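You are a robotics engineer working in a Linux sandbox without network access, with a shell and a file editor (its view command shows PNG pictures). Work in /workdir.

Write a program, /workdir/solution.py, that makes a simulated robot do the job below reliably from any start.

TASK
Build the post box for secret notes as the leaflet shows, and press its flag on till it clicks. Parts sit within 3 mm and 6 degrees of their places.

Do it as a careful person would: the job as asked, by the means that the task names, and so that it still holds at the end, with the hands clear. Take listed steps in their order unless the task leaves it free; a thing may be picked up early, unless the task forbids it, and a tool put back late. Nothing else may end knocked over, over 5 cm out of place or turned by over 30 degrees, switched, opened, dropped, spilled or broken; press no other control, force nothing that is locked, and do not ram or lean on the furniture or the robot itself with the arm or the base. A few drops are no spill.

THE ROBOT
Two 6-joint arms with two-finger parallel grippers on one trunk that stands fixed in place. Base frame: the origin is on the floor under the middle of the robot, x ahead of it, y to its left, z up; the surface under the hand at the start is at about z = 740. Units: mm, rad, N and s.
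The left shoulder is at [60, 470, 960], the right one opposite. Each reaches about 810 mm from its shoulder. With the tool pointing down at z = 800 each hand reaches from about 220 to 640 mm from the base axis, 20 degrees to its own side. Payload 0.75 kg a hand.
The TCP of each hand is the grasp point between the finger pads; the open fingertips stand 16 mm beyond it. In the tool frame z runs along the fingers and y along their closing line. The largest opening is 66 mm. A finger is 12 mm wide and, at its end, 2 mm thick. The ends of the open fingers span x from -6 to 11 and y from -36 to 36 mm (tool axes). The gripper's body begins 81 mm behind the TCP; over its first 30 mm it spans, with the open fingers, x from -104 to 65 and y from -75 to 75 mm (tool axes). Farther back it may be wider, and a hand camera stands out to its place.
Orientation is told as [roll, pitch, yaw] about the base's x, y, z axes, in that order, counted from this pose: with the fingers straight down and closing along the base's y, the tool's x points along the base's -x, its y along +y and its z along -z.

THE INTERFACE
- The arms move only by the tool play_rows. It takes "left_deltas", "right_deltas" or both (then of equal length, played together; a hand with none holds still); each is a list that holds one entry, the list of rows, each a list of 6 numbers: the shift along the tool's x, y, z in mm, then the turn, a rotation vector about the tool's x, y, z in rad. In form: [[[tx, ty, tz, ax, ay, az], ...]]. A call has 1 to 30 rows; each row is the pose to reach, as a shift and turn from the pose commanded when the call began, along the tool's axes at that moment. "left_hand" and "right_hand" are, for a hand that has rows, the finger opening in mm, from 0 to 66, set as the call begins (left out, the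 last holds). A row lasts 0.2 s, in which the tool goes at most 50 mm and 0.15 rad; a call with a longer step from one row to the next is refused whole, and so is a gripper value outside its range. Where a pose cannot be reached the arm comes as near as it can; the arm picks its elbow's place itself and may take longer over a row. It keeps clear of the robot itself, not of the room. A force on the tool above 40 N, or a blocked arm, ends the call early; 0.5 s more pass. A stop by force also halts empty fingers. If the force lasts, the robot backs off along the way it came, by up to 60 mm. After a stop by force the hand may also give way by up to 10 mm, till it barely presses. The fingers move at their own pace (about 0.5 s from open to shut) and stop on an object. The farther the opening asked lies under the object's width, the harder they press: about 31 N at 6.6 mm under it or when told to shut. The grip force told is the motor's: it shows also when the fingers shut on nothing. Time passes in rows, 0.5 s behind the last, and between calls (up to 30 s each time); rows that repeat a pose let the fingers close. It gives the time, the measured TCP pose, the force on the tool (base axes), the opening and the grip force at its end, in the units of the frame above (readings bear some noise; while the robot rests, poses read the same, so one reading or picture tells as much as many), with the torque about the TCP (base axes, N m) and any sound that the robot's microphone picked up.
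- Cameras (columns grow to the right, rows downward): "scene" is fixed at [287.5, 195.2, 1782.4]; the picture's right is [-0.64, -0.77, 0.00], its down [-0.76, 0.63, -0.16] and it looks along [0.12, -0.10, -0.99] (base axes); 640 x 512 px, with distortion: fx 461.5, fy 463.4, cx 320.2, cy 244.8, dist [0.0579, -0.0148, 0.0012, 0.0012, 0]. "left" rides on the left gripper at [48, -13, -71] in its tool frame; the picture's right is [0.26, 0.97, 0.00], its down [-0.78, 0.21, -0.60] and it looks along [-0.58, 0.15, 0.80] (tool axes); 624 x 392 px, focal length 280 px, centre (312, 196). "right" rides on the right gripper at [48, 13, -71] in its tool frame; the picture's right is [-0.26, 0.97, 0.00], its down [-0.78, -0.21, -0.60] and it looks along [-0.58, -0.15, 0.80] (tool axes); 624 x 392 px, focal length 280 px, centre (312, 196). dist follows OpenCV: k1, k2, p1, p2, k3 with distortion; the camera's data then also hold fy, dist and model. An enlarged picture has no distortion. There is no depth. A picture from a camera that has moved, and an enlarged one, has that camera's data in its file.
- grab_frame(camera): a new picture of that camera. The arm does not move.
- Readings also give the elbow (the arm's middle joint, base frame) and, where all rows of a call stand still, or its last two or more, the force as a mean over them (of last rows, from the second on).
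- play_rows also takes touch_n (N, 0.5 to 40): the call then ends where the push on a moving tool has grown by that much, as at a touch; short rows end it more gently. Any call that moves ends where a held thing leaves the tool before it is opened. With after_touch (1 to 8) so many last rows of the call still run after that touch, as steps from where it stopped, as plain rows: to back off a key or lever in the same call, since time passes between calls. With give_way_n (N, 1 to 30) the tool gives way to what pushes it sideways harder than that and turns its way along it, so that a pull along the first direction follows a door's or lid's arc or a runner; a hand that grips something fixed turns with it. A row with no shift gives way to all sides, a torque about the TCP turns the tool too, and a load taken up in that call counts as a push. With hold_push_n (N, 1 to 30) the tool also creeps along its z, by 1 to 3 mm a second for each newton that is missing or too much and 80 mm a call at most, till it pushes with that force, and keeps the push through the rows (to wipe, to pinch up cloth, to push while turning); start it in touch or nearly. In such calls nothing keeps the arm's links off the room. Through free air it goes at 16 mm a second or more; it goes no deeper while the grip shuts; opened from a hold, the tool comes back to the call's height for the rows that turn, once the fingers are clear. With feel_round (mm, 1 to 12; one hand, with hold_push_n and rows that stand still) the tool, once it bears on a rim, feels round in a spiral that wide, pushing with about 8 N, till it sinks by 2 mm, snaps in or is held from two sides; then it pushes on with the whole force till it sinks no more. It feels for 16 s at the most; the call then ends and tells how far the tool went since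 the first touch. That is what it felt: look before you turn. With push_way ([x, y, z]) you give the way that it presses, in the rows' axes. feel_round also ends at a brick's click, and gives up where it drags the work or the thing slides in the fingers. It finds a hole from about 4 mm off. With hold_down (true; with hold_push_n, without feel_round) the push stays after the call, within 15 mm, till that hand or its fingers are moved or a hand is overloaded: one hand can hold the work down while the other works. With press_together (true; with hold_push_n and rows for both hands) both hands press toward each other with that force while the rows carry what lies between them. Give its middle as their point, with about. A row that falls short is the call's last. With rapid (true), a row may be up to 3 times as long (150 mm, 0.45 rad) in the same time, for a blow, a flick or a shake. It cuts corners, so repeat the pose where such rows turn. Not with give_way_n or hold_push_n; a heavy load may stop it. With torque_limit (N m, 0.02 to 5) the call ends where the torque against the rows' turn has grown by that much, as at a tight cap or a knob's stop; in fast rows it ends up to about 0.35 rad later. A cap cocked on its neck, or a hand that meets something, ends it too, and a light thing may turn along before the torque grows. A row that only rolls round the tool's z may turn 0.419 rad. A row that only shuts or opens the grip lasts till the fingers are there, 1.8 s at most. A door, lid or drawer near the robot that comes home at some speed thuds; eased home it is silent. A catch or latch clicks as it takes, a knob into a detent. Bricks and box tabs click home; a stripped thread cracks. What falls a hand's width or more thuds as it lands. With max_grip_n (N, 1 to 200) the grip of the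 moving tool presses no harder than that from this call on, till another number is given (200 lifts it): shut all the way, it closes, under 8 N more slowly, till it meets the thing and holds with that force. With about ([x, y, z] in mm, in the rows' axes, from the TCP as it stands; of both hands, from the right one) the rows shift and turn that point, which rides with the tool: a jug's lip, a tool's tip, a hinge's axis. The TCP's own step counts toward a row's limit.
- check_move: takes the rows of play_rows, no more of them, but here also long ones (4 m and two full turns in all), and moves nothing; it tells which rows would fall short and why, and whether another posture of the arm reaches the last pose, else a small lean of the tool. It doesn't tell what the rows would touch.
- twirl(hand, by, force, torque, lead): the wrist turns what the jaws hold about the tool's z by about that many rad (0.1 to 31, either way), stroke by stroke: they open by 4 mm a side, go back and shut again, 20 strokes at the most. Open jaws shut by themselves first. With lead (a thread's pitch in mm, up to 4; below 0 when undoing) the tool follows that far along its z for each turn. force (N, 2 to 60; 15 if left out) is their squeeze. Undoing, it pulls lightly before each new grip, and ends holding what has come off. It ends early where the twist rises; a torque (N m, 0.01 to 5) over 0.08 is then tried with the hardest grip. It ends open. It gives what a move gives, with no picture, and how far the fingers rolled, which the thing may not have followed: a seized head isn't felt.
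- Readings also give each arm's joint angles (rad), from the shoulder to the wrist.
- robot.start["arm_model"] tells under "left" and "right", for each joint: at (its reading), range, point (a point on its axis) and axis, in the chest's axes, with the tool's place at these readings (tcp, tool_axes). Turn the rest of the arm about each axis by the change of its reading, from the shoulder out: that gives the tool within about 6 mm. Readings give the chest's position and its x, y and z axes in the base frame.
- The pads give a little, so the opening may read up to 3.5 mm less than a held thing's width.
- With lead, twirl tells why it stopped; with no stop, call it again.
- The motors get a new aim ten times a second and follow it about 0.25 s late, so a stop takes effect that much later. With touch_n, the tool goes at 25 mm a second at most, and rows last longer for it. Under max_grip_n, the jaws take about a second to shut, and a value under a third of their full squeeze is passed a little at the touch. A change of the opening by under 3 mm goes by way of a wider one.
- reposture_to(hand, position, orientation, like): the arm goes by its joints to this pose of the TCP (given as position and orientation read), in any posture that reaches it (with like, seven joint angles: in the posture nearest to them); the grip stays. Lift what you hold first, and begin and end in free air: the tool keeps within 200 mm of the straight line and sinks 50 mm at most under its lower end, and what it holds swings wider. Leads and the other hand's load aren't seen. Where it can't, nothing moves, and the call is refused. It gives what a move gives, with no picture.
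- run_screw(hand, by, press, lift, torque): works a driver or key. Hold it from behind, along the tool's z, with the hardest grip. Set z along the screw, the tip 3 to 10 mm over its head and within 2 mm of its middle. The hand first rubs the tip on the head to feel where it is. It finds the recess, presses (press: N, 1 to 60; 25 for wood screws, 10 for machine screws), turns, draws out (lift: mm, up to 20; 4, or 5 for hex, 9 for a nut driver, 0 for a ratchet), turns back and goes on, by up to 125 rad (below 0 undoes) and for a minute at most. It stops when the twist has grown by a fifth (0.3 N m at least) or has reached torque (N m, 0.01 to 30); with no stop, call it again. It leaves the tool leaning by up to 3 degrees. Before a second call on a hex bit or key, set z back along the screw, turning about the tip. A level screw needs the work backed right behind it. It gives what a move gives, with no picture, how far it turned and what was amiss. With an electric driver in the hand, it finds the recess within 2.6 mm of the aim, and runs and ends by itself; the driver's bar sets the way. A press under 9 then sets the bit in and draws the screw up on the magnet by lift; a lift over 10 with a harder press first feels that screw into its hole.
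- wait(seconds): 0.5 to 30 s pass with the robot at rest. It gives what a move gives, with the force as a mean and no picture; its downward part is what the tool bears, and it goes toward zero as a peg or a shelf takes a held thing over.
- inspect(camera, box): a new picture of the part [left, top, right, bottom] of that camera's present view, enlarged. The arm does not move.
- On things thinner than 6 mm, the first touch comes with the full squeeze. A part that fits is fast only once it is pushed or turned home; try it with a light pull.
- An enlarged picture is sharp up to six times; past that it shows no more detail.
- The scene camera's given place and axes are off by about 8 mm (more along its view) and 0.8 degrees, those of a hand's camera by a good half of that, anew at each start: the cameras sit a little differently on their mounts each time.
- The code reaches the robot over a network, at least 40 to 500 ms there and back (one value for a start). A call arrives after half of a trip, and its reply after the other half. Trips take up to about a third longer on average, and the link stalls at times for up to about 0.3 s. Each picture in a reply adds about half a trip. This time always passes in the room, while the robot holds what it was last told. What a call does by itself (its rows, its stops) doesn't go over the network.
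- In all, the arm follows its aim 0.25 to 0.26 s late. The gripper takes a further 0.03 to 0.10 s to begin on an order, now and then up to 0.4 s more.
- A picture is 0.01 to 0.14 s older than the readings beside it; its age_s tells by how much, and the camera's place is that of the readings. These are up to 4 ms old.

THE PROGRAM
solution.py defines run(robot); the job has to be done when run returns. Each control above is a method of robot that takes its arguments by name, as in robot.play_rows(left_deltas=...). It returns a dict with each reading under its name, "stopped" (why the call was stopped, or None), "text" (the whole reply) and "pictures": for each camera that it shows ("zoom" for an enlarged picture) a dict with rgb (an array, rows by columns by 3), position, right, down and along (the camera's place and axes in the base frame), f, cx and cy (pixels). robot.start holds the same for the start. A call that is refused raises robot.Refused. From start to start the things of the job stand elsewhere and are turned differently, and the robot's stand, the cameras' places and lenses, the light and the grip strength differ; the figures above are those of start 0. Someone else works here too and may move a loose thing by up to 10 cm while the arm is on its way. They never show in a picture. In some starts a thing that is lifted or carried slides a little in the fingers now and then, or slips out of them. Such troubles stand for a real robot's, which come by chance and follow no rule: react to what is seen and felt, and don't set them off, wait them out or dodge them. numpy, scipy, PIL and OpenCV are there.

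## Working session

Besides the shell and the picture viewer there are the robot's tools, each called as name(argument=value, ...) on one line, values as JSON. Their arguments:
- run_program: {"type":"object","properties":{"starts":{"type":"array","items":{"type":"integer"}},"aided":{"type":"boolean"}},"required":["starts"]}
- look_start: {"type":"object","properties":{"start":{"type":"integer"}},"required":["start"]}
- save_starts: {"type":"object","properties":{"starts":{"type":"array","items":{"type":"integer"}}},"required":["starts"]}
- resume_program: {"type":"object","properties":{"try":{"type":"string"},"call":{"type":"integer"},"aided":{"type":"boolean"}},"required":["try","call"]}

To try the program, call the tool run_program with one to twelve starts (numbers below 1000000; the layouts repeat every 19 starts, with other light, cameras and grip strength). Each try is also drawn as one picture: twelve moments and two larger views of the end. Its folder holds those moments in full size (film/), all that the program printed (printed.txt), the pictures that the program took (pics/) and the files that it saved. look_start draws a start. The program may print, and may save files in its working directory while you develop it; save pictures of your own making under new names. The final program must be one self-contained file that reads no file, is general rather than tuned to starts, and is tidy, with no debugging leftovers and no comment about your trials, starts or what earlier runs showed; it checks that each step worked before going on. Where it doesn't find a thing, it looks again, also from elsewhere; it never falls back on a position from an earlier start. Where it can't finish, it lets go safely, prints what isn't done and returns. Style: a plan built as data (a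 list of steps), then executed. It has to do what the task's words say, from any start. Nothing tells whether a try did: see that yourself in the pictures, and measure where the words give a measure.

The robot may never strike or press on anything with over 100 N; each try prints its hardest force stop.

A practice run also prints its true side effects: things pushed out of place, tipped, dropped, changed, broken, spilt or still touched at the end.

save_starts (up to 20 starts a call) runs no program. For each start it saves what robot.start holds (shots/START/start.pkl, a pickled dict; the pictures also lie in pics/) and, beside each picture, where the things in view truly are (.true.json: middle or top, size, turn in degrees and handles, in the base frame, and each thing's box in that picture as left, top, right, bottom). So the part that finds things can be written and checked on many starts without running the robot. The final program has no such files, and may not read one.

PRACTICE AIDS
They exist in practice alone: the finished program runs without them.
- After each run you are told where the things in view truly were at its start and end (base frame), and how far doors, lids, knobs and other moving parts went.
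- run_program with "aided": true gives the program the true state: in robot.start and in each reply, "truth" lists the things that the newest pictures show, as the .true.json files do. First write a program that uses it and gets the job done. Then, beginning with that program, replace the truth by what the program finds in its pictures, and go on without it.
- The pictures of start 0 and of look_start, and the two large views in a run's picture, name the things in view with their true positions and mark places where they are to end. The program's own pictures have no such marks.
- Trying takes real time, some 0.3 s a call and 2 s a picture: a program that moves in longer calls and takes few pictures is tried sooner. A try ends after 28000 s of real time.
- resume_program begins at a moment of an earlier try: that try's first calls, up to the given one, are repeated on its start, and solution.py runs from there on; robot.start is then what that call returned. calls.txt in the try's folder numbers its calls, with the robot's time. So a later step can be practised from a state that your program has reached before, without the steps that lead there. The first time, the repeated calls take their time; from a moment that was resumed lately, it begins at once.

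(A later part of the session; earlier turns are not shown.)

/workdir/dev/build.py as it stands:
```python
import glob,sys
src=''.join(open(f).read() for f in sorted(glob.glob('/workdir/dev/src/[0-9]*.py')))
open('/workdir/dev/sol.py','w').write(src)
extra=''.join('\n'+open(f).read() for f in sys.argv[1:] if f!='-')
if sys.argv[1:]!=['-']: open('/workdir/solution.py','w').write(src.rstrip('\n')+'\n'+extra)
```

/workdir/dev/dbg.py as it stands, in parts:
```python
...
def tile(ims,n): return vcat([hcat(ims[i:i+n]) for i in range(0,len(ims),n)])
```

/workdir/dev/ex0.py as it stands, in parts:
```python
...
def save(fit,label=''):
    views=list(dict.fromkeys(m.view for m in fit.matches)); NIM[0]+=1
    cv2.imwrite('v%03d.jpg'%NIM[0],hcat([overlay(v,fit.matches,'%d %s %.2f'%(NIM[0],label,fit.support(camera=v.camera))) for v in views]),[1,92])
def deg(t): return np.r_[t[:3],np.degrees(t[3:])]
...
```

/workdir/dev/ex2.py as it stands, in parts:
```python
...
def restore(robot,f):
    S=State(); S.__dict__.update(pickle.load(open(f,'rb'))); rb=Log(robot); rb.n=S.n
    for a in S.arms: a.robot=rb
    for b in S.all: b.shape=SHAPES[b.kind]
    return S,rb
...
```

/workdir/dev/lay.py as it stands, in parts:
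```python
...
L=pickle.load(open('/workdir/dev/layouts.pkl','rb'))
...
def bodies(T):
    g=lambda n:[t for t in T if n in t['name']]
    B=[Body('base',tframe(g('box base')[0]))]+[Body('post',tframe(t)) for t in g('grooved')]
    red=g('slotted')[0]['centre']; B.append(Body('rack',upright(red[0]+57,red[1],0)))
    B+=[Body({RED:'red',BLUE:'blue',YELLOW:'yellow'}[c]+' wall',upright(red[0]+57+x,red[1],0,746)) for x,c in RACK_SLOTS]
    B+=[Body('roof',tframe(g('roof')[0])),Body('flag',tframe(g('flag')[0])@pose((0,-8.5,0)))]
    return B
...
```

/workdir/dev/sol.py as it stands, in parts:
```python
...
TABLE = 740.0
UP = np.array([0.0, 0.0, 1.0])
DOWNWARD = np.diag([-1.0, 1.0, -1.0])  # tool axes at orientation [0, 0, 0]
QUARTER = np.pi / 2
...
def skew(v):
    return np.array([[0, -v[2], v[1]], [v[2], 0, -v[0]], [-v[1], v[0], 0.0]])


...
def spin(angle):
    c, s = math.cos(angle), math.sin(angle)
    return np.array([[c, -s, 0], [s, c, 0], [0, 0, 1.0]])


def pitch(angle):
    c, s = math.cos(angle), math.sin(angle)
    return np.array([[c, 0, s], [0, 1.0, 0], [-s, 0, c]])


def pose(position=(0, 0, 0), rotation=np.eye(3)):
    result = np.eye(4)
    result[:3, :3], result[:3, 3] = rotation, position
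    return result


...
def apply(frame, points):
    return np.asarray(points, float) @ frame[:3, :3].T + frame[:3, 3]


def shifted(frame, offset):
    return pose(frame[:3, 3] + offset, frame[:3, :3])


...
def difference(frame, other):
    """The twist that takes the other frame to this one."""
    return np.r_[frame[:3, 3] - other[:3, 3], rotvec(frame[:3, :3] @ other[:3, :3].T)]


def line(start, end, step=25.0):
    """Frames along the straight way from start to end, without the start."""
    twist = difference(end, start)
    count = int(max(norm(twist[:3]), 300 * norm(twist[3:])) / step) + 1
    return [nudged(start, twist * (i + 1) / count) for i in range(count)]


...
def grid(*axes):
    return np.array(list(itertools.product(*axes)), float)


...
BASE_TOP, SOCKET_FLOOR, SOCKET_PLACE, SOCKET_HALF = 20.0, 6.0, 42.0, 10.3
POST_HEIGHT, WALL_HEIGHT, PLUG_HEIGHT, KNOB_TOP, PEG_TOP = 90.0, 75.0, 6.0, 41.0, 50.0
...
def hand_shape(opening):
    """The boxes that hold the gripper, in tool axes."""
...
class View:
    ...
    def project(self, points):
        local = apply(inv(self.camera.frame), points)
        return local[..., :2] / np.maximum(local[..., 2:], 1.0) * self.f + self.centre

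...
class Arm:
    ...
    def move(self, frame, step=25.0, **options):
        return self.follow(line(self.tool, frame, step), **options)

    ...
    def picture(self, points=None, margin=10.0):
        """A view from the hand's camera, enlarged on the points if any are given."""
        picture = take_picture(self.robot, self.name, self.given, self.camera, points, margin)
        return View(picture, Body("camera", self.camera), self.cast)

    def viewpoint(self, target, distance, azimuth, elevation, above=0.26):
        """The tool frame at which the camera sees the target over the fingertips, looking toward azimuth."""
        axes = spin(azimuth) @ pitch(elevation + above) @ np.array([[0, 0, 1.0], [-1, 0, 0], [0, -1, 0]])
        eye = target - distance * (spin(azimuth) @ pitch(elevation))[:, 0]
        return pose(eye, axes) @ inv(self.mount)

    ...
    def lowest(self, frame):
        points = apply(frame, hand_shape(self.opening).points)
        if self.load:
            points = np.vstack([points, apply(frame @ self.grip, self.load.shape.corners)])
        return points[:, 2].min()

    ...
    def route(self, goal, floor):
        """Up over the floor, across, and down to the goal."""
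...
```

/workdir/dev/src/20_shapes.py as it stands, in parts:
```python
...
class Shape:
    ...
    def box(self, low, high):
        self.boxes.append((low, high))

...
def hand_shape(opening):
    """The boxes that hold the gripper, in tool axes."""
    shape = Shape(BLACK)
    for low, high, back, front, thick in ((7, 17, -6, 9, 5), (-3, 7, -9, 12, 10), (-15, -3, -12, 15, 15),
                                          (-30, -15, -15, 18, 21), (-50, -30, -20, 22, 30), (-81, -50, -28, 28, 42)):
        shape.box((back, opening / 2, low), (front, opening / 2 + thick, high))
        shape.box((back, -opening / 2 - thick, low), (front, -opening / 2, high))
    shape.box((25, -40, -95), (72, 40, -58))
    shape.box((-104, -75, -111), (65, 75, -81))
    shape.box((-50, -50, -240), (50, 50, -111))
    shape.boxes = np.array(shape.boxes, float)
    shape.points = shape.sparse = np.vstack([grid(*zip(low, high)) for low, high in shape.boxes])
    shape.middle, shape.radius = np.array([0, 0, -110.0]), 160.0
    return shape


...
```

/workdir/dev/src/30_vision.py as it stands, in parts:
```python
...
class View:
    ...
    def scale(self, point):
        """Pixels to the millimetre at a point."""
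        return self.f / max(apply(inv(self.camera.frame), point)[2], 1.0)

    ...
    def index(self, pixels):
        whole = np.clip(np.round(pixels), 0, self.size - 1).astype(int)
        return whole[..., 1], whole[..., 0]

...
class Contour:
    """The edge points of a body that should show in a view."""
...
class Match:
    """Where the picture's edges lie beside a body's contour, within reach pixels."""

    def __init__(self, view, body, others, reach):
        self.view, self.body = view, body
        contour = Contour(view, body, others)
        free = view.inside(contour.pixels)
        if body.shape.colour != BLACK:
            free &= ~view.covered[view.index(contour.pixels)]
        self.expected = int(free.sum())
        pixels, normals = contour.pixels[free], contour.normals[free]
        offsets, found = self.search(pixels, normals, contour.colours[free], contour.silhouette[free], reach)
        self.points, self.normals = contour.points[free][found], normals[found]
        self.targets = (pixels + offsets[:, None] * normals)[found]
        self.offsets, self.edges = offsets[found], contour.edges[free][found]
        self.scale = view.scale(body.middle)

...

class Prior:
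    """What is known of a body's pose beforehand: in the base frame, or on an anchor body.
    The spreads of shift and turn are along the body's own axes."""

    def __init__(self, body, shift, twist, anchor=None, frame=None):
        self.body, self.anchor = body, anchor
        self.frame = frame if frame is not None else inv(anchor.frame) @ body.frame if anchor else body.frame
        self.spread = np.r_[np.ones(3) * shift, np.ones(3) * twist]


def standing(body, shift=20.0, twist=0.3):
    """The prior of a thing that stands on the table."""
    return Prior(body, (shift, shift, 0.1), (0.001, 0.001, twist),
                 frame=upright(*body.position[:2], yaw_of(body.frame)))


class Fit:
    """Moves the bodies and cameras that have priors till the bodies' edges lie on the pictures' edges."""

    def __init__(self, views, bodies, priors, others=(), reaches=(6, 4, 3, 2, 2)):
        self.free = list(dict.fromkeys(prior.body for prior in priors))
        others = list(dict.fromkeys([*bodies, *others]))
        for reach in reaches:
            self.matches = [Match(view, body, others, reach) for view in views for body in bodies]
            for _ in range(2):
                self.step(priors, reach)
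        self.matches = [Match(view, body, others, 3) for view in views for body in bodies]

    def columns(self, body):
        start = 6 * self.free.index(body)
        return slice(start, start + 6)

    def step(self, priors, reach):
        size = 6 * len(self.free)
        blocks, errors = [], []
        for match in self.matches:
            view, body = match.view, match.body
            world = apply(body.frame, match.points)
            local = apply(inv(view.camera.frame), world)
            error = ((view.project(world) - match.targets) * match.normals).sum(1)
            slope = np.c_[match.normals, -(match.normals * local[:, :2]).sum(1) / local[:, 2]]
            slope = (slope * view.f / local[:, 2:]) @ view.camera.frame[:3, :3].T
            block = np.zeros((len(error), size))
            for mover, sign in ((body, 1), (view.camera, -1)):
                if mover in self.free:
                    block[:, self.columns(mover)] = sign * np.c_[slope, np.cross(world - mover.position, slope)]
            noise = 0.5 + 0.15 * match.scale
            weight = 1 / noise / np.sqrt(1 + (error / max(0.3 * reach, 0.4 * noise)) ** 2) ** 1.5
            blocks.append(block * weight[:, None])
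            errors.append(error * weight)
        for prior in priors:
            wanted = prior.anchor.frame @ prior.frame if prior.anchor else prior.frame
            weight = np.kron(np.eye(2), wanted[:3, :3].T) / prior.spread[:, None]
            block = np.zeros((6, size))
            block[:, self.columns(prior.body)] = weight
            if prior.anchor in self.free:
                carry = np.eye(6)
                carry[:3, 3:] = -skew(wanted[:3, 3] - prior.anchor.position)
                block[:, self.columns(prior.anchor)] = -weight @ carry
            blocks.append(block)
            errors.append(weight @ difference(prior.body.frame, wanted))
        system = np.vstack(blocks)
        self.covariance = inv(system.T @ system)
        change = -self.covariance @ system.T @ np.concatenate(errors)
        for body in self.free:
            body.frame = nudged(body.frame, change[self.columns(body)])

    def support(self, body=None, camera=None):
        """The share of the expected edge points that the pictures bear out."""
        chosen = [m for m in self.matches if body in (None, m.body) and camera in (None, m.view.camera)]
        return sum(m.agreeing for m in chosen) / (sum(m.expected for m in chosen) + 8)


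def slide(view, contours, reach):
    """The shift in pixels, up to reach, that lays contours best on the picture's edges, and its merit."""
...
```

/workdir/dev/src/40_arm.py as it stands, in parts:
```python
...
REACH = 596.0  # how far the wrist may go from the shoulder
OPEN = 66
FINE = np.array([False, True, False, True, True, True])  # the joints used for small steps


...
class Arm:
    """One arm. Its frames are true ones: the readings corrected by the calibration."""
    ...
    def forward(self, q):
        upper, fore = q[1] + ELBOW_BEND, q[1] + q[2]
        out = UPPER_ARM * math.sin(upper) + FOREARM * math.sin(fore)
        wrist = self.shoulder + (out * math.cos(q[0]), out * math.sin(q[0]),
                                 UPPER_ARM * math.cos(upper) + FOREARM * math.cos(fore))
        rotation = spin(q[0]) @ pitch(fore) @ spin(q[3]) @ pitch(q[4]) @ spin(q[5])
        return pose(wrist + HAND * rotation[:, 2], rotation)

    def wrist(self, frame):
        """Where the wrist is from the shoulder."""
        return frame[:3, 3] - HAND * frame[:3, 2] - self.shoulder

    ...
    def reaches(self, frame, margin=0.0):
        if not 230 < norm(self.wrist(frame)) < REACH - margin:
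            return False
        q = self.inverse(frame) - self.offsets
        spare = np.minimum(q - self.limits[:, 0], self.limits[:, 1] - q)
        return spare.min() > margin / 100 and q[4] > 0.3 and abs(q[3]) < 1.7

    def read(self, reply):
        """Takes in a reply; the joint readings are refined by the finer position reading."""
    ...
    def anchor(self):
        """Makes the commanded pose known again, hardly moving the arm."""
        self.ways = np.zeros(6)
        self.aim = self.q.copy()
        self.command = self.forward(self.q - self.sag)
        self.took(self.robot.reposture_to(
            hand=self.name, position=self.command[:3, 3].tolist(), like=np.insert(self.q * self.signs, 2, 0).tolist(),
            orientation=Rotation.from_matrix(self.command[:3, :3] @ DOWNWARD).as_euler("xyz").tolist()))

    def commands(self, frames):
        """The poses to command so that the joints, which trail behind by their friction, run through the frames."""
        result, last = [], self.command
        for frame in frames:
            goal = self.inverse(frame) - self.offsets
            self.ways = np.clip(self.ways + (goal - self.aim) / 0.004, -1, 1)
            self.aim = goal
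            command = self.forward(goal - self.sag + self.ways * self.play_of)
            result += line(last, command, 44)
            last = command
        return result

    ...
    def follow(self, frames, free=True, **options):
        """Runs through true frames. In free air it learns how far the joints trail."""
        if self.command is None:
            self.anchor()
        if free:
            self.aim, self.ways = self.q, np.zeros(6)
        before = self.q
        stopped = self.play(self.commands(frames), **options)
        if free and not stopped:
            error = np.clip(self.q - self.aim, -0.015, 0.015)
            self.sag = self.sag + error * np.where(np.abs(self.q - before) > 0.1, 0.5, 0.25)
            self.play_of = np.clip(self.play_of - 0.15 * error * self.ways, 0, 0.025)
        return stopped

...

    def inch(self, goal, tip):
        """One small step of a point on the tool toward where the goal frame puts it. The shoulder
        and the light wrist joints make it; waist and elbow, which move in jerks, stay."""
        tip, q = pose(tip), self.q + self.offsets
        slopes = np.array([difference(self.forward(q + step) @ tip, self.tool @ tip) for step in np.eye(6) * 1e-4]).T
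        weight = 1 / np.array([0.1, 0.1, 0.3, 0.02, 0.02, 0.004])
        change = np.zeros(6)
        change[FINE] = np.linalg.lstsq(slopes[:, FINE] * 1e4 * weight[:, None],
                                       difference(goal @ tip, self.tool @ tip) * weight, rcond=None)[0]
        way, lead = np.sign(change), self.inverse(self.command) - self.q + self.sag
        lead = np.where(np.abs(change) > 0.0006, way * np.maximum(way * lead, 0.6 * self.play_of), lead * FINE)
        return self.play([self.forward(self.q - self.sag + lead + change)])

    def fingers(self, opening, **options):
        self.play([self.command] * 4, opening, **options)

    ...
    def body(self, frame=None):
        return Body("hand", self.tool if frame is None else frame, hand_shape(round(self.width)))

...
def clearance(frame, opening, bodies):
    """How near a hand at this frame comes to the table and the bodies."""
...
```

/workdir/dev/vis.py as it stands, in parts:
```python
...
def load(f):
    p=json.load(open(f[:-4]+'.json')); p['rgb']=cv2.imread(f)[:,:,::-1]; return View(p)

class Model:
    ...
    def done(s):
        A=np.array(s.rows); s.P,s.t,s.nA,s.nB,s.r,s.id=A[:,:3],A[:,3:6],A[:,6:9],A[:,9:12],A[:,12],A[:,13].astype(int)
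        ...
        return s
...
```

View /workdir/dev/a.png

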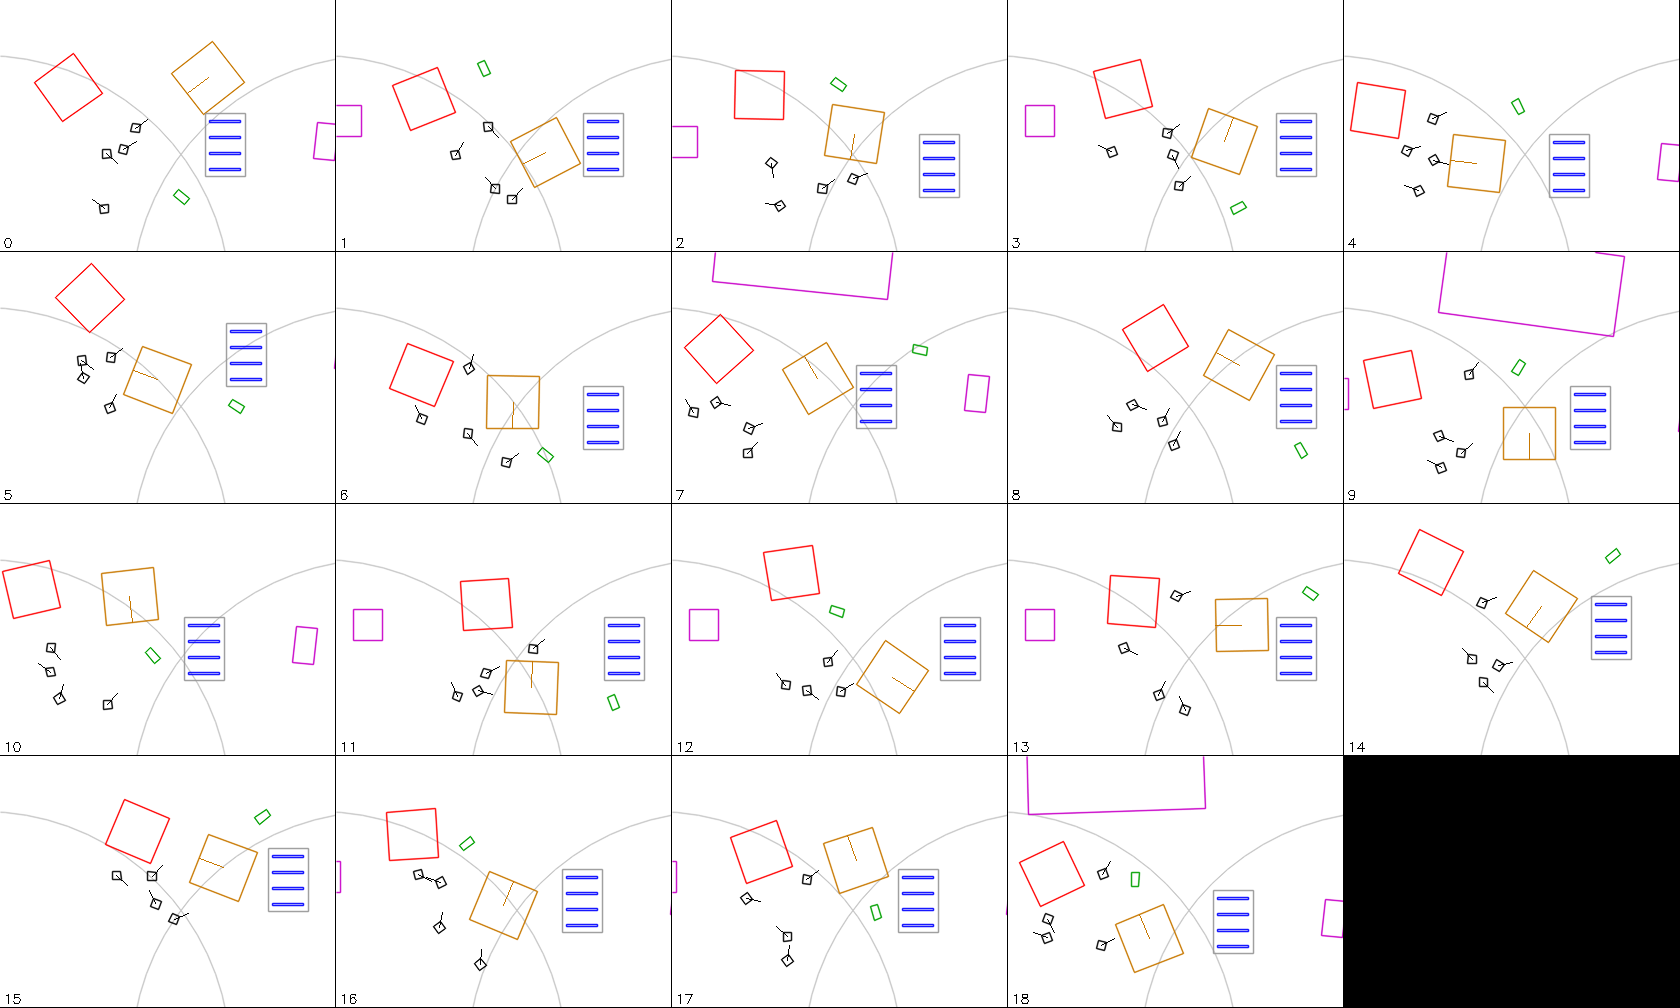

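```bash
cd /workdir; python - <<'EOF'
s=open('dev/src/30_vision.py').read()
s=s.replace('''    def __init__(self, view, body, others, reach):
        self.view, self.body = view, body
        contour = Contour(view, body, others)
''','''    def __init__(self, view, body, others, reach, shift=(0, 0)):
        self.view, self.body = view, body
        contour = Contour(view, body, others)
        contour.pixels = contour.pixels + shift
''')
a=s.index('class Prior:'); b=s.index('def standing')
s=s[:a]+'''class Prior:
    """What is known of a body's pose beforehand: in the base frame, or on an anchor body.
    The spreads of shift and turn hold at a pivot, a frame on the body, and along its axes."""

    def __init__(self, body, shift, twist, anchor=None, frame=None, pivot=np.eye(4)):
        self.body, self.anchor, self.pivot = body, anchor, pivot
        self.frame = body.frame if frame is None else frame
        self.spread = np.r_[np.ones(3) * shift, np.ones(3) * twist]


'''+s[b:]
a=s.index('class Fit:'); b=s.index('    def columns')
s=s[:a]+'''class Fit:
    """Moves the bodies and cameras that have priors till the bodies' edges lie on the pictures' edges.
    Groups of bodies are first sought, each as a whole, up to search mm from their places."""

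    def __init__(self, views, bodies, priors, others=(), reaches=(6, 4, 3, 2, 2), groups=(), search=0.0):
        self.free = list(dict.fromkeys(prior.body for prior in priors))
        others = list(dict.fromkeys([*bodies, *others]))
        if search:
            self.matches = []
            for view, group in itertools.product(views, groups):
                contours = [Contour(view, body, others) for body in group]
                shift, merit = slide(view, contours, search * view.scale(group[0].middle))
                if merit > 0.08:
                    self.matches += [Match(view, body, others, 6, shift) for body in group]
            for softness in (500, 60, 20):
                self.step(priors, softness)
        for reach in reaches:
            self.matches = [Match(view, body, others, reach) for view in views for body in bodies]
            for _ in range(2):
                self.step(priors, reach)
        self.matches = [Match(view, body, others, 3) for view in views for body in bodies]

'''+s[b:]
a=s.index('        for prior in priors:\n            wanted'); b=s.index('        system = np.vstack')
s=s[:a]+'''        for prior in priors:
            wanted = (prior.anchor.frame @ prior.frame if prior.anchor else prior.frame) @ prior.pivot
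            weight = np.kron(np.eye(2), wanted[:3, :3].T) / prior.spread[:, None]
            block = np.zeros((6, size))
            for mover, sign in ((prior.body, 1), (prior.anchor, -1)):
                if mover in self.free:
                    carry = np.eye(6)
                    carry[:3, 3:] = -skew(wanted[:3, 3] - mover.position)
                    block[:, self.columns(mover)] = sign * weight @ carry
            blocks.append(block)
            errors.append(weight @ difference(prior.body.frame @ prior.pivot, wanted))
'''+s[b:]
s=s.replace('''    def support(self, body=None, camera=None):
        """The share of the expected edge points that the pictures bear out."""
        chosen = [m for m in self.matches if body in (None, m.body) and camera in (None, m.view.camera)]
''','''    def support(self, bodies=None, view=None):
        """The share of the expected edge points that the pictures bear out."""
        chosen = [m for m in self.matches if (bodies is None or m.body in bodies) and view in (None, m.view)]
''')
open('dev/src/30_vision.py','w').write(s)

s=open('dev/src/40_arm.py').read()
a=s.index('    def inch('); b=s.index('    def fingers(')
s=s[:a]+'''    def glide(self, frame, step=0.35, **options):
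        """Goes on slowly, and so evenly, from the last aim to the frame."""
        return self.follow(line(self.forward(self.aim + self.offsets), frame, step), False, **options)

    def steer(self, frame, tip):
        """Trims the wrist so that a point on the tool comes over, and turns like, its place in the frame."""
        tip, q = pose(tip), self.q + self.offsets
        slopes = np.array([difference(self.forward(q + step) @ tip, self.tool @ tip) for step in np.eye(6)[3:] * 1e-4])
        error = difference(frame @ tip, self.tool @ tip)
        change = np.linalg.solve(slopes.T[[0, 1, 5]] * 1e4, error[[0, 1, 5]])
        self.trim[3:] = np.clip(self.trim[3:] + change * (1.0, 0.65, 1.0), -0.035, 0.035)

'''+s[b:]
s=s.replace("FINE = np.array([False, True, False, True, True, True])  # the joints used for small steps\n","")
s=s.replace("self.forward(goal - self.sag + self.ways * self.play_of)","self.forward(goal - self.sag + self.ways * self.play_of + self.trim)")
s=s.replace("self.aim, self.ways = self.q, np.zeros(6)\n","self.aim, self.ways, self.trim = self.q, np.zeros(6), np.zeros(6)\n")
s=s.replace("        self.ways = np.zeros(6)\n        self.aim = self.q.copy()\n","        self.aim, self.ways, self.trim = self.q, np.zeros(6), np.zeros(6)\n")
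open('dev/src/40_arm.py','w').write(s)
s=open('dev/ex0.py').read().replace("fit.support(camera=v.camera)","fit.support(view=v)")
open('dev/ex0.py','w').write(s)
EOF
cat > dev/src/50_plan.py <<'EOF'

# ---------------------------------------------------------------- where parts go and how they are held

WALLS = ("yellow wall", "blue wall", "red wall")
FOUR_WAYS = [pose(rotation=spin(k * QUARTER)) for k in range(4)]
POST_TOP = SOCKET_FLOOR + POST_HEIGHT
ROOF_SEAT = pose((0, 0, POST_TOP - PLUG_HEIGHT))
WALL_SEAT = pose((-SOCKET_PLACE, 0, BASE_TOP))

# The seats on the base, whose front is its -x side. Each is a list of the poses that are equally good.
SEATS = {
    "post": [[way @ pose((-SOCKET_PLACE, -SOCKET_PLACE, SOCKET_FLOOR))] for way in FOUR_WAYS],
    "yellow wall": [[FOUR_WAYS[2] @ WALL_SEAT @ way for way in FOUR_WAYS[::2]]],
    "blue wall": [[side @ WALL_SEAT @ way for way in FOUR_WAYS[::2]] for side in FOUR_WAYS[1::2]],
    "red wall": [[WALL_SEAT]],
    "roof": [[ROOF_SEAT @ way for way in FOUR_WAYS]],
    "flag": [[ROOF_SEAT @ pose((0, 0, KNOB_TOP), spin(-QUARTER))]]}
# How far a part sinks from where it first enters its seat.
DEPTH = {"post": BASE_TOP - SOCKET_FLOOR, "roof": PLUG_HEIGHT, "flag": PEG_TOP - KNOB_TOP,
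         **dict.fromkeys(WALLS, POST_TOP - BASE_TOP)}
HOVER = 12.0  # the slow descent begins this far above the entry
STANDOFF = 70.0  # the hand looks at a part from this far before it grips


class Grasp:
    """A way to hold a part: the tool's frame on it, the opening before and while it holds, and a cost."""

    def __init__(self, place, azimuth, tilt, opening, width, cost=0.0):
        self.frame = pose(place, spin(azimuth) @ pitch(-tilt) @ DOWNWARD)
        self.opening, self.width = opening, width
        self.cost = cost + (2.2 * (tilt - 0.1)) ** 2 * (1 if tilt > 0 else 2)


def grasps_of(kind):
    tilts = np.arange(-3, 6) * 0.17
    if kind == "post":
        return [Grasp((0, 0, height), k * QUARTER, tilt, 36, 20, 0.2 * (height > 70))
                for height in (62, 76) for k in range(4) for tilt in tilts]
    if kind in WALLS:
        return [Grasp((0, along, WALL_HEIGHT - 10), side * QUARTER, tilt, 18, 4, abs(along) / 20)
                for along in (0, -14, 14) for side in (-1, 1) for tilt in tilts]
    if kind == "roof":
        return [Grasp((0, 0, KNOB_TOP), k * np.pi / 8, tilt, 40, 22) for k in range(16) for tilt in tilts[2:]]
    if kind == "flag":
        return [Grasp((0, 0, 19), k * np.pi / 8, tilt, 34, 18) for k in range(16) for tilt in tilts[2:]]
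    rim = (62 + SOCKET_PLACE + SOCKET_HALF) / 2
    return [Grasp(spin(k * QUARTER) @ (rim, along, BASE_TOP + 6), (k + side) * QUARTER, tilt, 22, 10)
            for k in range(4) for along in (-SOCKET_PLACE, SOCKET_PLACE) for side in (-1, 1) for tilt in tilts[2:6]]


GRASPS = {kind: grasps_of(kind) for kind in [*SEATS, "base"]}


def drawn_back(frame, distance):
    return frame @ pose((0, 0, -distance))


def strain(distance):
    """The cost of working with the wrist this far from the shoulder, where the arm grows unsteady."""
    return np.where(distance < REACH - 4, (np.maximum(distance - 520, 0) / 60) ** 2, np.inf)


def room(frame, grasp, bodies):
    """Whether the hand has room to come to this frame, or to leave it, along its fingers."""
    return all(clearance(drawn_back(frame, back), grasp.opening, bodies) > 2.5 for back in (0, 25))


def can_take(arm, frame, grasp, others):
    """Whether the arm can grip a part that lies at this frame."""
    tool = frame @ grasp.frame
    return tool[2, 2] < -0.5 and arm.reaches(tool, 2) and arm.reaches(drawn_back(tool, STANDOFF)) \
        and room(tool, grasp, others)


def takings(arms, part, things):
    """The arms and grasps with which a part can be picked up where it is."""
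    others = [thing for thing in things if thing is not part]
    return [(arm, grasp) for arm in arms for grasp in GRASPS[part.kind] if can_take(arm, part.frame, grasp, others)
            and hand_shape(grasp.width + 1).distance(apply(inv(grasp.frame), part.shape.sparse)).min() > 0]


def seating_cost(arm, grasp, kind, target, others):
    """The cost of bringing a part, held this way, down into the target pose; infinite if it can't be done."""
    tool = target @ grasp.frame
    high = shifted(tool, UP * (DEPTH[kind] + HOVER))
    if not (arm.reaches(tool, 4) and arm.reaches(high, 4) and room(tool, grasp, others)):
        return np.inf
    return grasp.cost + float(strain(norm(arm.wrist(high))))


def base_costs(places, needs):
    """How awkward it is to fill the seats with the base at each of the places (x, y, yaw).
    Needs: for each seat, the ways to fill it as (arm, cost, wrist's place on the base)."""
    cosine, sine, total = np.cos(places[:, 2]), np.sin(places[:, 2]), np.zeros(len(places))
    for ways in needs:
        best = np.full(len(places), np.inf)
        for arm, cost, (x, y, z) in ways:
            distance = np.sqrt((places[:, 0] + cosine * x - sine * y - arm.shoulder[0]) ** 2
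                               + (places[:, 1] + sine * x + cosine * y - arm.shoulder[1]) ** 2
                               + (TABLE + z - arm.shoulder[2]) ** 2)
            best = np.minimum(best, cost + np.minimum(strain(distance), 6 + (distance - REACH) / 15))
        total += best
    return total
EOF
python dev/build.py -; cd dev; cat > pl.py <<'EOF'
from lay import *
import time
class R: pass
def arms():
    r=R(); r.start=pickle.load(open('/workdir/shots/0/start.pkl','rb')); return [Arm(r,'left'),Arm(r,'right')]
if __name__=='__main__':
    A=arms(); print(A[0].limits.round(2))
    for k in sorted(L):
        B=bodies(L[k]); t=time.time(); out=[]
        for b in B:
            if b.kind in SEATS or b.kind=='base':
                T=takings(A,b,B) if b.kind!='base' else [(a,g) for a in A for g in GRASPS['base'] if can_take(a,b.frame,g,B[1:])]
                out.append('%s %d/%d %.1f'%(b.kind[:2],sum(a is A[0] for a,g in T),sum(a is A[1] for a,g in T),min([g.cost for a,g in T],default=99)))
        print(k,' | '.join(out),'%.1fs'%(time.time()-t))
EOF
python pl.py
```

```text
[[-2.97  2.97]
 [-1.74  1.14]
 [ 0.11  3.03]
 [-2.97  2.97]
 [-1.75  2.12]
 [-2.97  2.97]]
0 ba 0/0 99.0 | po 29/1 0.0 | po 66/4 0.0 | po 12/1 0.2 | po 28/0 0.0 | re 10/42 0.0 | bl 4/36 0.0 | ye 2/32 0.0 | bl 0/26 0.0 | ro 75/0 0.0 | fl 0/0 99.0 0.8s
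1 ba 1/15 0.0 | po 27/37 0.0 | po 30/6 0.0 | po 58/0 0.0 | po 36/2 0.0 | re 0/46 0.0 | bl 0/45 0.0 | ye 0/44 0.0 | bl 0/42 0.0 | ro 70/0 0.0 | fl 0/0 99.0 0.9s
2 ba 11/9 0.0 | po 57/23 0.0 | po 40/3 0.0 | po 34/39 0.0 | po 45/0 0.0 | re 1/46 0.0 | bl 0/46 0.0 | ye 0/46 0.0 | bl 0/45 0.0 | ro 71/0 0.0 | fl 0/0 99.0 1.0s
3 ba 0/34 0.0 | po 52/40 0.0 | po 64/0 0.0 | po 24/0 0.0 | po 20/11 0.0 | re 0/46 0.0 | bl 0/46 0.0 | ye 0/46 0.0 | bl 0/45 0.0 | ro 35/0 0.0 | fl 0/0 99.0 0.8s
4 ba 41/4 0.0 | po 43/0 0.0 | po 55/0 0.0 | po 51/0 0.0 | po 51/0 0.0 | re 16/44 0.0 | bl 10/42 0.0 | ye 6/38 0.0 | bl 2/34 0.0 | ro 76/0 0.0 | fl 0/0 99.0 0.9s
5 ba 17/3 0.0 | po 59/0 0.0 | po 8/0 0.0 | po 33/0 0.0 | po 20/0 0.0 | re 0/36 0.0 | bl 0/30 0.0 | ye 0/22 0.0 | bl 0/12 0.3 | ro 6/0 0.8 | fl 0/0 99.0 0.6s
6 ba 12/24 0.0 | po 54/48 0.0 | po 56/0 0.0 | po 37/0 0.0 | po 62/9 0.0 | re 1/46 0.0 | bl 0/46 0.0 | ye 0/46 0.0 | bl 0/45 0.0 | ro 69/0 0.0 | fl 0/0 99.0 1.0s
7 ba 29/0 0.0 | po 58/0 0.0 | po 33/0 0.0 | po 36/0 0.0 | po 51/0 0.0 | re 18/34 0.0 | bl 14/30 0.0 | ye 6/26 0.0 | bl 2/20 0.0 | ro 78/0 0.0 | fl 0/0 99.0 0.7s
8 ba 0/19 0.0 | po 47/40 0.0 | po 54/0 0.0 | po 43/19 0.0 | po 46/0 0.0 | re 0/46 0.0 | bl 0/46 0.0 | ye 0/46 0.0 | bl 0/45 0.0 | ro 15/0 0.3 | fl 0/0 99.0 0.9s
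9 ba 31/26 0.0 | po 42/8 0.0 | po 45/0 0.0 | po 48/0 0.0 | po 49/0 0.0 | re 4/45 0.0 | bl 2/45 0.0 | ye 1/44 0.0 | bl 0/42 0.0 | ro 90/0 0.0 | fl 0/0 99.0 0.8s
10 ba 21/0 0.0 | po 53/0 0.0 | po 52/0 0.0 | po 67/4 0.0 | po 51/0 0.0 | re 18/34 0.0 | bl 14/30 0.0 | ye 6/26 0.0 | bl 2/20 0.0 | ro 76/0 0.0 | fl 0/0 99.0 0.9s
11 ba 12/34 0.0 | po 22/0 0.0 | po 40/0 0.0 | po 20/40 0.0 | po 15/7 0.0 | re 0/46 0.0 | bl 0/46 0.0 | ye 0/46 0.0 | bl 0/45 0.0 | ro 18/0 0.0 | fl 0/0 99.0 1.0s
12 ba 4/41 0.0 | po 45/40 0.0 | po 36/1 0.0 | po 36/15 0.0 | po 33/7 0.0 | re 0/46 0.0 | bl 0/46 0.0 | ye 0/46 0.0 | bl 0/45 0.0 | ro 15/0 0.3 | fl 0/0 99.0 0.9s
13 ba 0/26 0.0 | po 50/21 0.0 | po 51/48 0.0 | po 6/3 0.8 | po 56/0 0.0 | re 0/46 0.0 | bl 0/46 0.0 | ye 0/46 0.0 | bl 0/45 0.0 | ro 28/0 0.0 | fl 0/0 99.0 0.9s
14 ba 0/9 0.0 | po 27/3 0.0 | po 41/0 0.0 | po 13/0 0.0 | po 32/0 0.0 | re 0/45 0.0 | bl 0/44 0.0 | ye 0/40 0.0 | bl 0/32 0.0 | ro 16/0 0.3 | fl 0/0 99.0 0.7s
15 ba 0/23 0.0 | po 33/28 0.0 | po 21/7 0.0 | po 21/1 0.0 | po 48/0 0.0 | re 0/46 0.0 | bl 0/46 0.0 | ye 0/44 0.0 | bl 0/40 0.0 | ro 1/0 0.3 | fl 0/0 99.0 0.7s
16 ba 28/17 0.0 | po 49/32 0.0 | po 35/0 0.0 | po 46/0 0.0 | po 42/0 0.0 | re 2/45 0.0 | bl 0/44 0.0 | ye 0/40 0.0 | bl 0/34 0.0 | ro 43/0 0.0 | fl 0/0 99.0 0.8s
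17 ba 1/1 0.3 | po 35/6 0.0 | po 59/4 0.0 | po 38/0 0.0 | po 63/0 0.0 | re 2/45 0.0 | bl 0/44 0.0 | ye 0/40 0.0 | bl 0/34 0.0 | ro 59/0 0.0 | fl 0/0 99.0 1.3s
18 ba 41/12 0.0 | po 64/0 0.0 | po 27/0 0.0 | po 56/0 0.0 | po 12/0 0.0 | re 16/44 0.0 | bl 10/42 0.0 | ye 6/38 0.0 | bl 2/34 0.0 | ro 72/0 0.0 | fl 0/0 99.0 1.1s
```

```bash
cd /workdir; ls runs/013_start6 | head -60 | tr '\n' ' '; ls runs/013_start6/film | tr '\n' ' '; cat > dev/ex6.py <<'EOF'
def run(robot):
    sys.stdout=open('log.txt','w',buffering=1)
    S,rb=restore(robot,'/workdir/runs/013_start6/ck_hover.pkl'); a,o=S.arms; p=a.load
    for x in S.arms: x.anchor()
    a.move(shifted(a.tool,UP*40)); ims=[]
    for yaw in (0,1.0,-1.2):
        g=pose((380,60,900),spin(yaw-.6)@DOWNWARD); a.follow(a.route(g,850))
        t=g[:3,3]+UP*70; w=o.viewpoint(t,330,.97,.05,0.05); print(o.reaches(w),o.lowest(w))
        w=o.viewpoint(t,300,.97,.25,0.05) if not o.reaches(w) else w
        o.follow(o.route(w,850)); v=o.picture(apply(a.tool,grid((-110,80),(-80,80),(-150,20))),5)
        im=np.ascontiguousarray((255*(v.rgb[:,:,::-1]/255)**.55).astype(np.uint8)); h=a.body()
        for lo,hi in h.shape.boxes[-5:-1]:
            P=v.project(apply(a.tool,grid(*zip(lo,hi))))
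            for i in range(8):
                for b in (1,2,4):
                    if i&b: cv2.line(im,tuple(P[i].astype(int).tolist()),tuple(P[i^b].astype(int).tolist()),(0,0,255),1)
        ims.append(im)
    cv2.imwrite('h.png',tile(ims,2))
EOF
python dev/build.py dev/dbg.py dev/ex0.py dev/ex2.py dev/ex6.py
```

```text
calls.txt ck_cal.pkl ck_hover.pkl film film.png log.txt pics printed.txt solution.py v001.jpg v002.jpg v003.jpg v004.jpg v005.jpg v006.jpg v007.jpg v008.jpg v009.jpg v010.jpg v011.jpg v012.jpg v013.jpg v014.jpg v015.jpg v016.jpg v017.jpg v018.jpg v019.jpg 00_0s.png 01_12s.png 02_29s.png 03_48s.png 04_67s.png 05_84s.png 06_91s.png 07_102s.png 08_117s.png 09_132s.png 10_149s.png 11_163s.png 
```

resume_program(try="runs/013_start6", call=88, aided=true)

```text
start 6: the program crashed; ended at 162 s after 0 calls; force stops 0; side effects: wj post is still touched; picture: runs/024_start6/film.png
truly, at the start (base frame, mm): post box base middle [423.0, 9.0, 750.0], turned 179.0 degrees; grooved post middle [280.0, 26.0, 785.0], turned -100.0 degrees; grooved post middle [384.0, 227.0, 785.0], turned -19.0 degrees; grooved post middle [504.0, 114.0, 785.0], turned -60.0 degrees; grooved post middle [349.0, 117.0, 785.0], turned 174.0 degrees; slotted wall middle [328.0, -205.0, 783.0], turned -90.0 degrees; plywood wall middle [404.0, -205.0, 783.0], turned -90.0 degrees; plywood wall middle [366.0, -205.0, 783.0], turned -90.0 degrees; plywood wall middle [442.0, -205.0, 783.0], turned -90.0 degrees; post box roof middle [488.0, 228.0, 765.0], turned 158.0 degrees; flag middle [297.0, -68.0, 769.0], turned 143.0 degrees; stick-on wax seal middle [412.0, 405.0, 787.0], turned -90.0 degrees
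truly, at the end (base frame, mm): post box base middle [420.0, 13.0, 750.0], turned 178.0 degrees; grooved post middle [465.0, 50.0, 807.0], turned 177.0 degrees; grooved post middle [384.0, 227.0, 785.0], turned -19.0 degrees; grooved post middle [504.0, 114.0, 785.0], turned -60.0 degrees; grooved post middle [349.0, 117.0, 785.0], turned 174.0 degrees; slotted wall middle [328.0, -205.0, 783.0], turned -90.0 degrees; plywood wall middle [404.0, -205.0, 783.0], turned -90.0 degrees; plywood wall middle [366.0, -205.0, 783.0], turned -90.0 degrees; plywood wall middle [442.0, -205.0, 783.0], turned -90.0 degrees; post box roof middle [488.0, 228.0, 765.0], turned 158.0 degrees; flag middle [297.0, -68.0, 769.0], turned 143.0 degrees; leaflet middle [745.0, -26.0, 873.0], turned -85.0 degrees; seal holder middle [443.0, 405.0, 762.0], turned -90.0 degrees; stick-on wax seal middle [412.0, 405.0, 787.0], turned -90.0 degrees
Traceback (most recent call last):
  File "solution.py", line 1160, in run
    for x in S.arms: x.anchor()
                     ~~~~~~~~^^
  File "solution.py", line 729, in anchor
    self.command = self.forward(self.q - self.sag)
                                         ^^^^^^^^
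AttributeError: 'Arm' object has no attribute 'sag'
```

View /workdir/runs/024_start6/h.png

```text
The path /workdir/runs/024_start6/h.png does not exist. Please provide a valid path.
```

```bash
cd /workdir; sed -i 's|for x in S.arms: x.anchor()|for x in S.arms: x.sag=np.array([0,24,12,2,-1,0])/1000; x.play_of=np.array([5, 14, 9, 2.5, 2, 4]) / 1000; x.anchor()|' dev/ex6.py; python dev/build.py dev/dbg.py dev/ex0.py dev/ex2.py dev/ex6.py
```

```text
(no output)
```

resume_program(try="runs/013_start6", call=88, aided=true)

```text
start 6: the program ran to its end; ended at 185 s after 12 calls; force stops 0; side effects: wj post is still touched; wj post does not stay where it was left; picture: runs/025_start6/film.png
truly, at the start (base frame, mm): post box base middle [423.0, 9.0, 750.0], turned 179.0 degrees; grooved post middle [280.0, 26.0, 785.0], turned -100.0 degrees; grooved post middle [384.0, 227.0, 785.0], turned -19.0 degrees; grooved post middle [504.0, 114.0, 785.0], turned -60.0 degrees; grooved post middle [349.0, 117.0, 785.0], turned 174.0 degrees; slotted wall middle [328.0, -205.0, 783.0], turned -90.0 degrees; plywood wall middle [404.0, -205.0, 783.0], turned -90.0 degrees; plywood wall middle [366.0, -205.0, 783.0], turned -90.0 degrees; plywood wall middle [442.0, -205.0, 783.0], turned -90.0 degrees; post box roof middle [488.0, 228.0, 765.0], turned 158.0 degrees; flag middle [297.0, -68.0, 769.0], turned 143.0 degrees; stick-on wax seal middle [412.0, 405.0, 787.0], turned -90.0 degrees
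truly, at the end (base frame, mm): post box base middle [420.0, 13.0, 750.0], turned 178.0 degrees; grooved post middle [379.0, 59.0, 879.0], turned 167.0 degrees; grooved post middle [384.0, 227.0, 785.0], turned -19.0 degrees; grooved post middle [504.0, 114.0, 785.0], turned -60.0 degrees; grooved post middle [349.0, 117.0, 785.0], turned 174.0 degrees; slotted wall middle [328.0, -205.0, 783.0], turned -90.0 degrees; plywood wall middle [404.0, -205.0, 783.0], turned -90.0 degrees; plywood wall middle [366.0, -205.0, 783.0], turned -90.0 degrees; plywood wall middle [442.0, -205.0, 783.0], turned -90.0 degrees; post box roof middle [488.0, 228.0, 765.0], turned 158.0 degrees; flag middle [297.0, -68.0, 769.0], turned 143.0 degrees; stick-on wax seal middle [412.0, 405.0, 787.0], turned -90.0 degrees; leaflet middle [745.0, -26.0, 873.0], turned -85.0 degrees; seal holder middle [443.0, 405.0, 762.0], turned -90.0 degrees; note bundle middle [395.0, -445.0, 748.0], turned -6.0 degrees
```

View /workdir/runs/025_start6/h.png

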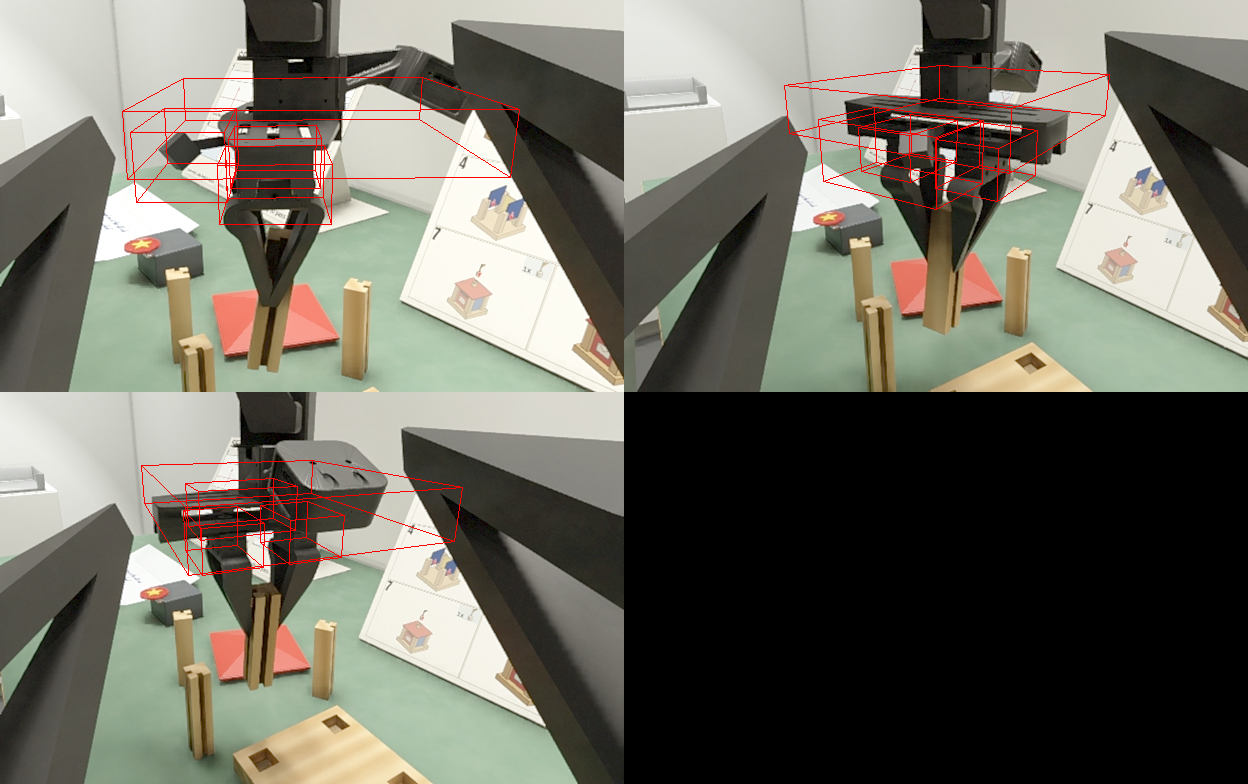

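```bash
cd /workdir; python - <<'EOF'
s=open('dev/src/20_shapes.py').read()
s=s.replace('''    shape.box((25, -40, -95), (72, 40, -58))
    shape.box((-104, -75, -111), (65, 75, -81))
    shape.box((-50, -50, -240), (50, 50, -111))
''','''    shape.box((-28, -77, -111), (28, 77, -72))
    shape.box((25, -30, -98), (68, 30, -60))
    shape.box((-106, -30, -150), (-25, 30, -84))
    shape.box((-36, -40, -240), (36, 40, -111))
''')
s=s.replace("(-30, -15, -15, 18, 21), (-50, -30, -20, 22, 30), (-81, -50, -28, 28, 42)","(-30, -15, -17, 19, 21), (-42, -30, -23, 24, 27), (-81, -42, -28, 28, 34)")
open('dev/src/20_shapes.py','w').write(s)
s=open('dev/src/50_plan.py').read()
s=s.replace('''    """A way to hold a part: the tool's frame on it, the opening before and while it holds, and a cost."""

    def __init__(self, place, azimuth, tilt, opening, width, cost=0.0):
        self.frame = pose(place, spin(azimuth) @ pitch(-tilt) @ DOWNWARD)
''','''    """A way to hold a part: the tool's frame on it, the opening before and while it holds, and a cost.
    The pads pinch the place with a spot that lies bite mm beyond the TCP."""

    def __init__(self, place, bite, azimuth, tilt, opening, width, cost=0.0):
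        self.pinch = pose(place, spin(azimuth) @ pitch(-tilt) @ DOWNWARD)
        self.frame = self.pinch @ pose((0, 0, -bite))
''')
s=s.replace("Grasp((0, 0, height), k","Grasp((0, 0, height), 0, k").replace("WALL_HEIGHT - 10), side","WALL_HEIGHT - 11), 2, side")
s=s.replace("Grasp((0, 0, KNOB_TOP), k","Grasp((0, 0, KNOB_TOP - 7), 7, k").replace("Grasp((0, 0, 19), k","Grasp((0, 0, 12), 8, k")
s=s.replace("BASE_TOP + 6), (k","BASE_TOP - 5), 11, (k")
open('dev/src/50_plan.py','w').write(s)
EOF
python dev/build.py -; cd dev; python pl.py | cut -c1-22,100-
```

```text
[[-2.97  2.97]
 [-1.74  1.14]
 [ 0.11  3.03]
 [-2.97  2.97]
 [-1.75  2.12]
 [-2.97  2.97]]
0 ba 0/1 0.3 | po 27/1 ye 2/33 0.0 | bl 0/28 0.0 | ro 72/0 0.0 | fl 6/6 0.1 1.0s
1 ba 4/26 0.0 | po 25/| ye 0/46 0.0 | bl 0/44 0.0 | ro 70/0 0.0 | fl 0/0 99.0 1.1s
2 ba 14/9 0.0 | po 62/ | ye 0/48 0.0 | bl 0/48 0.0 | ro 71/0 0.0 | fl 0/0 99.0 1.6s
3 ba 1/37 0.0 | po 52/ | ye 0/48 0.0 | bl 0/48 0.0 | ro 37/0 0.0 | fl 0/6 0.1 1.7s
4 ba 42/4 0.0 | po 43/ | ye 7/39 0.0 | bl 3/36 0.0 | ro 79/0 0.0 | fl 0/0 99.0 2.1s
5 ba 17/3 0.0 | po 60/ye 0/23 0.0 | bl 0/14 0.3 | ro 9/0 0.8 | fl 0/5 0.1 1.2s
6 ba 14/26 0.0 | po 600 | ye 0/48 0.0 | bl 0/48 0.0 | ro 72/0 0.0 | fl 4/3 0.1 1.1s
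7 ba 31/0 0.0 | po 67/ | ye 9/27 0.0 | bl 4/22 0.0 | ro 78/0 0.0 | fl 0/6 0.1 0.8s
8 ba 0/21 0.0 | po 50/ | ye 0/48 0.0 | bl 0/48 0.0 | ro 16/0 0.3 | fl 0/4 0.1 1.1s
9 ba 36/43 0.0 | po 37| ye 1/45 0.0 | bl 0/44 0.0 | ro 88/0 0.0 | fl 0/0 99.0 1.2s
10 ba 21/0 0.0 | po 570 | ye 9/27 0.0 | bl 4/22 0.0 | ro 76/0 0.0 | fl 6/0 0.1 1.2s
11 ba 18/39 0.0 | po 20 | ye 0/48 0.0 | bl 0/48 0.0 | ro 19/0 0.0 | fl 0/3 0.1 1.2s
12 ba 3/40 0.0 | po 460 | ye 0/48 0.0 | bl 0/48 0.0 | ro 14/0 0.3 | fl 0/0 99.0 1.0s
13 ba 0/28 0.0 | po 50 | ye 0/48 0.0 | bl 0/48 0.0 | ro 29/0 0.0 | fl 0/6 0.1 1.3s
14 ba 0/9 0.0 | po 32/ ye 0/41 0.0 | bl 0/34 0.0 | ro 18/0 0.3 | fl 0/0 99.0 0.6s
15 ba 0/24 0.0 | po 32 | ye 0/46 0.0 | bl 0/42 0.0 | ro 3/0 0.3 | fl 0/0 99.0 0.7s
16 ba 33/19 0.0 | po 40 | ye 0/41 0.0 | bl 0/36 0.0 | ro 44/0 0.0 | fl 0/0 99.0 0.8s
17 ba 4/1 0.0 | po 33/ ye 0/41 0.0 | bl 0/36 0.0 | ro 62/0 0.0 | fl 0/6 0.1 0.9s
18 ba 43/12 0.0 | po 6.0 | ye 7/39 0.0 | bl 3/36 0.0 | ro 77/0 0.0 | fl 2/0 0.1 0.9s
```

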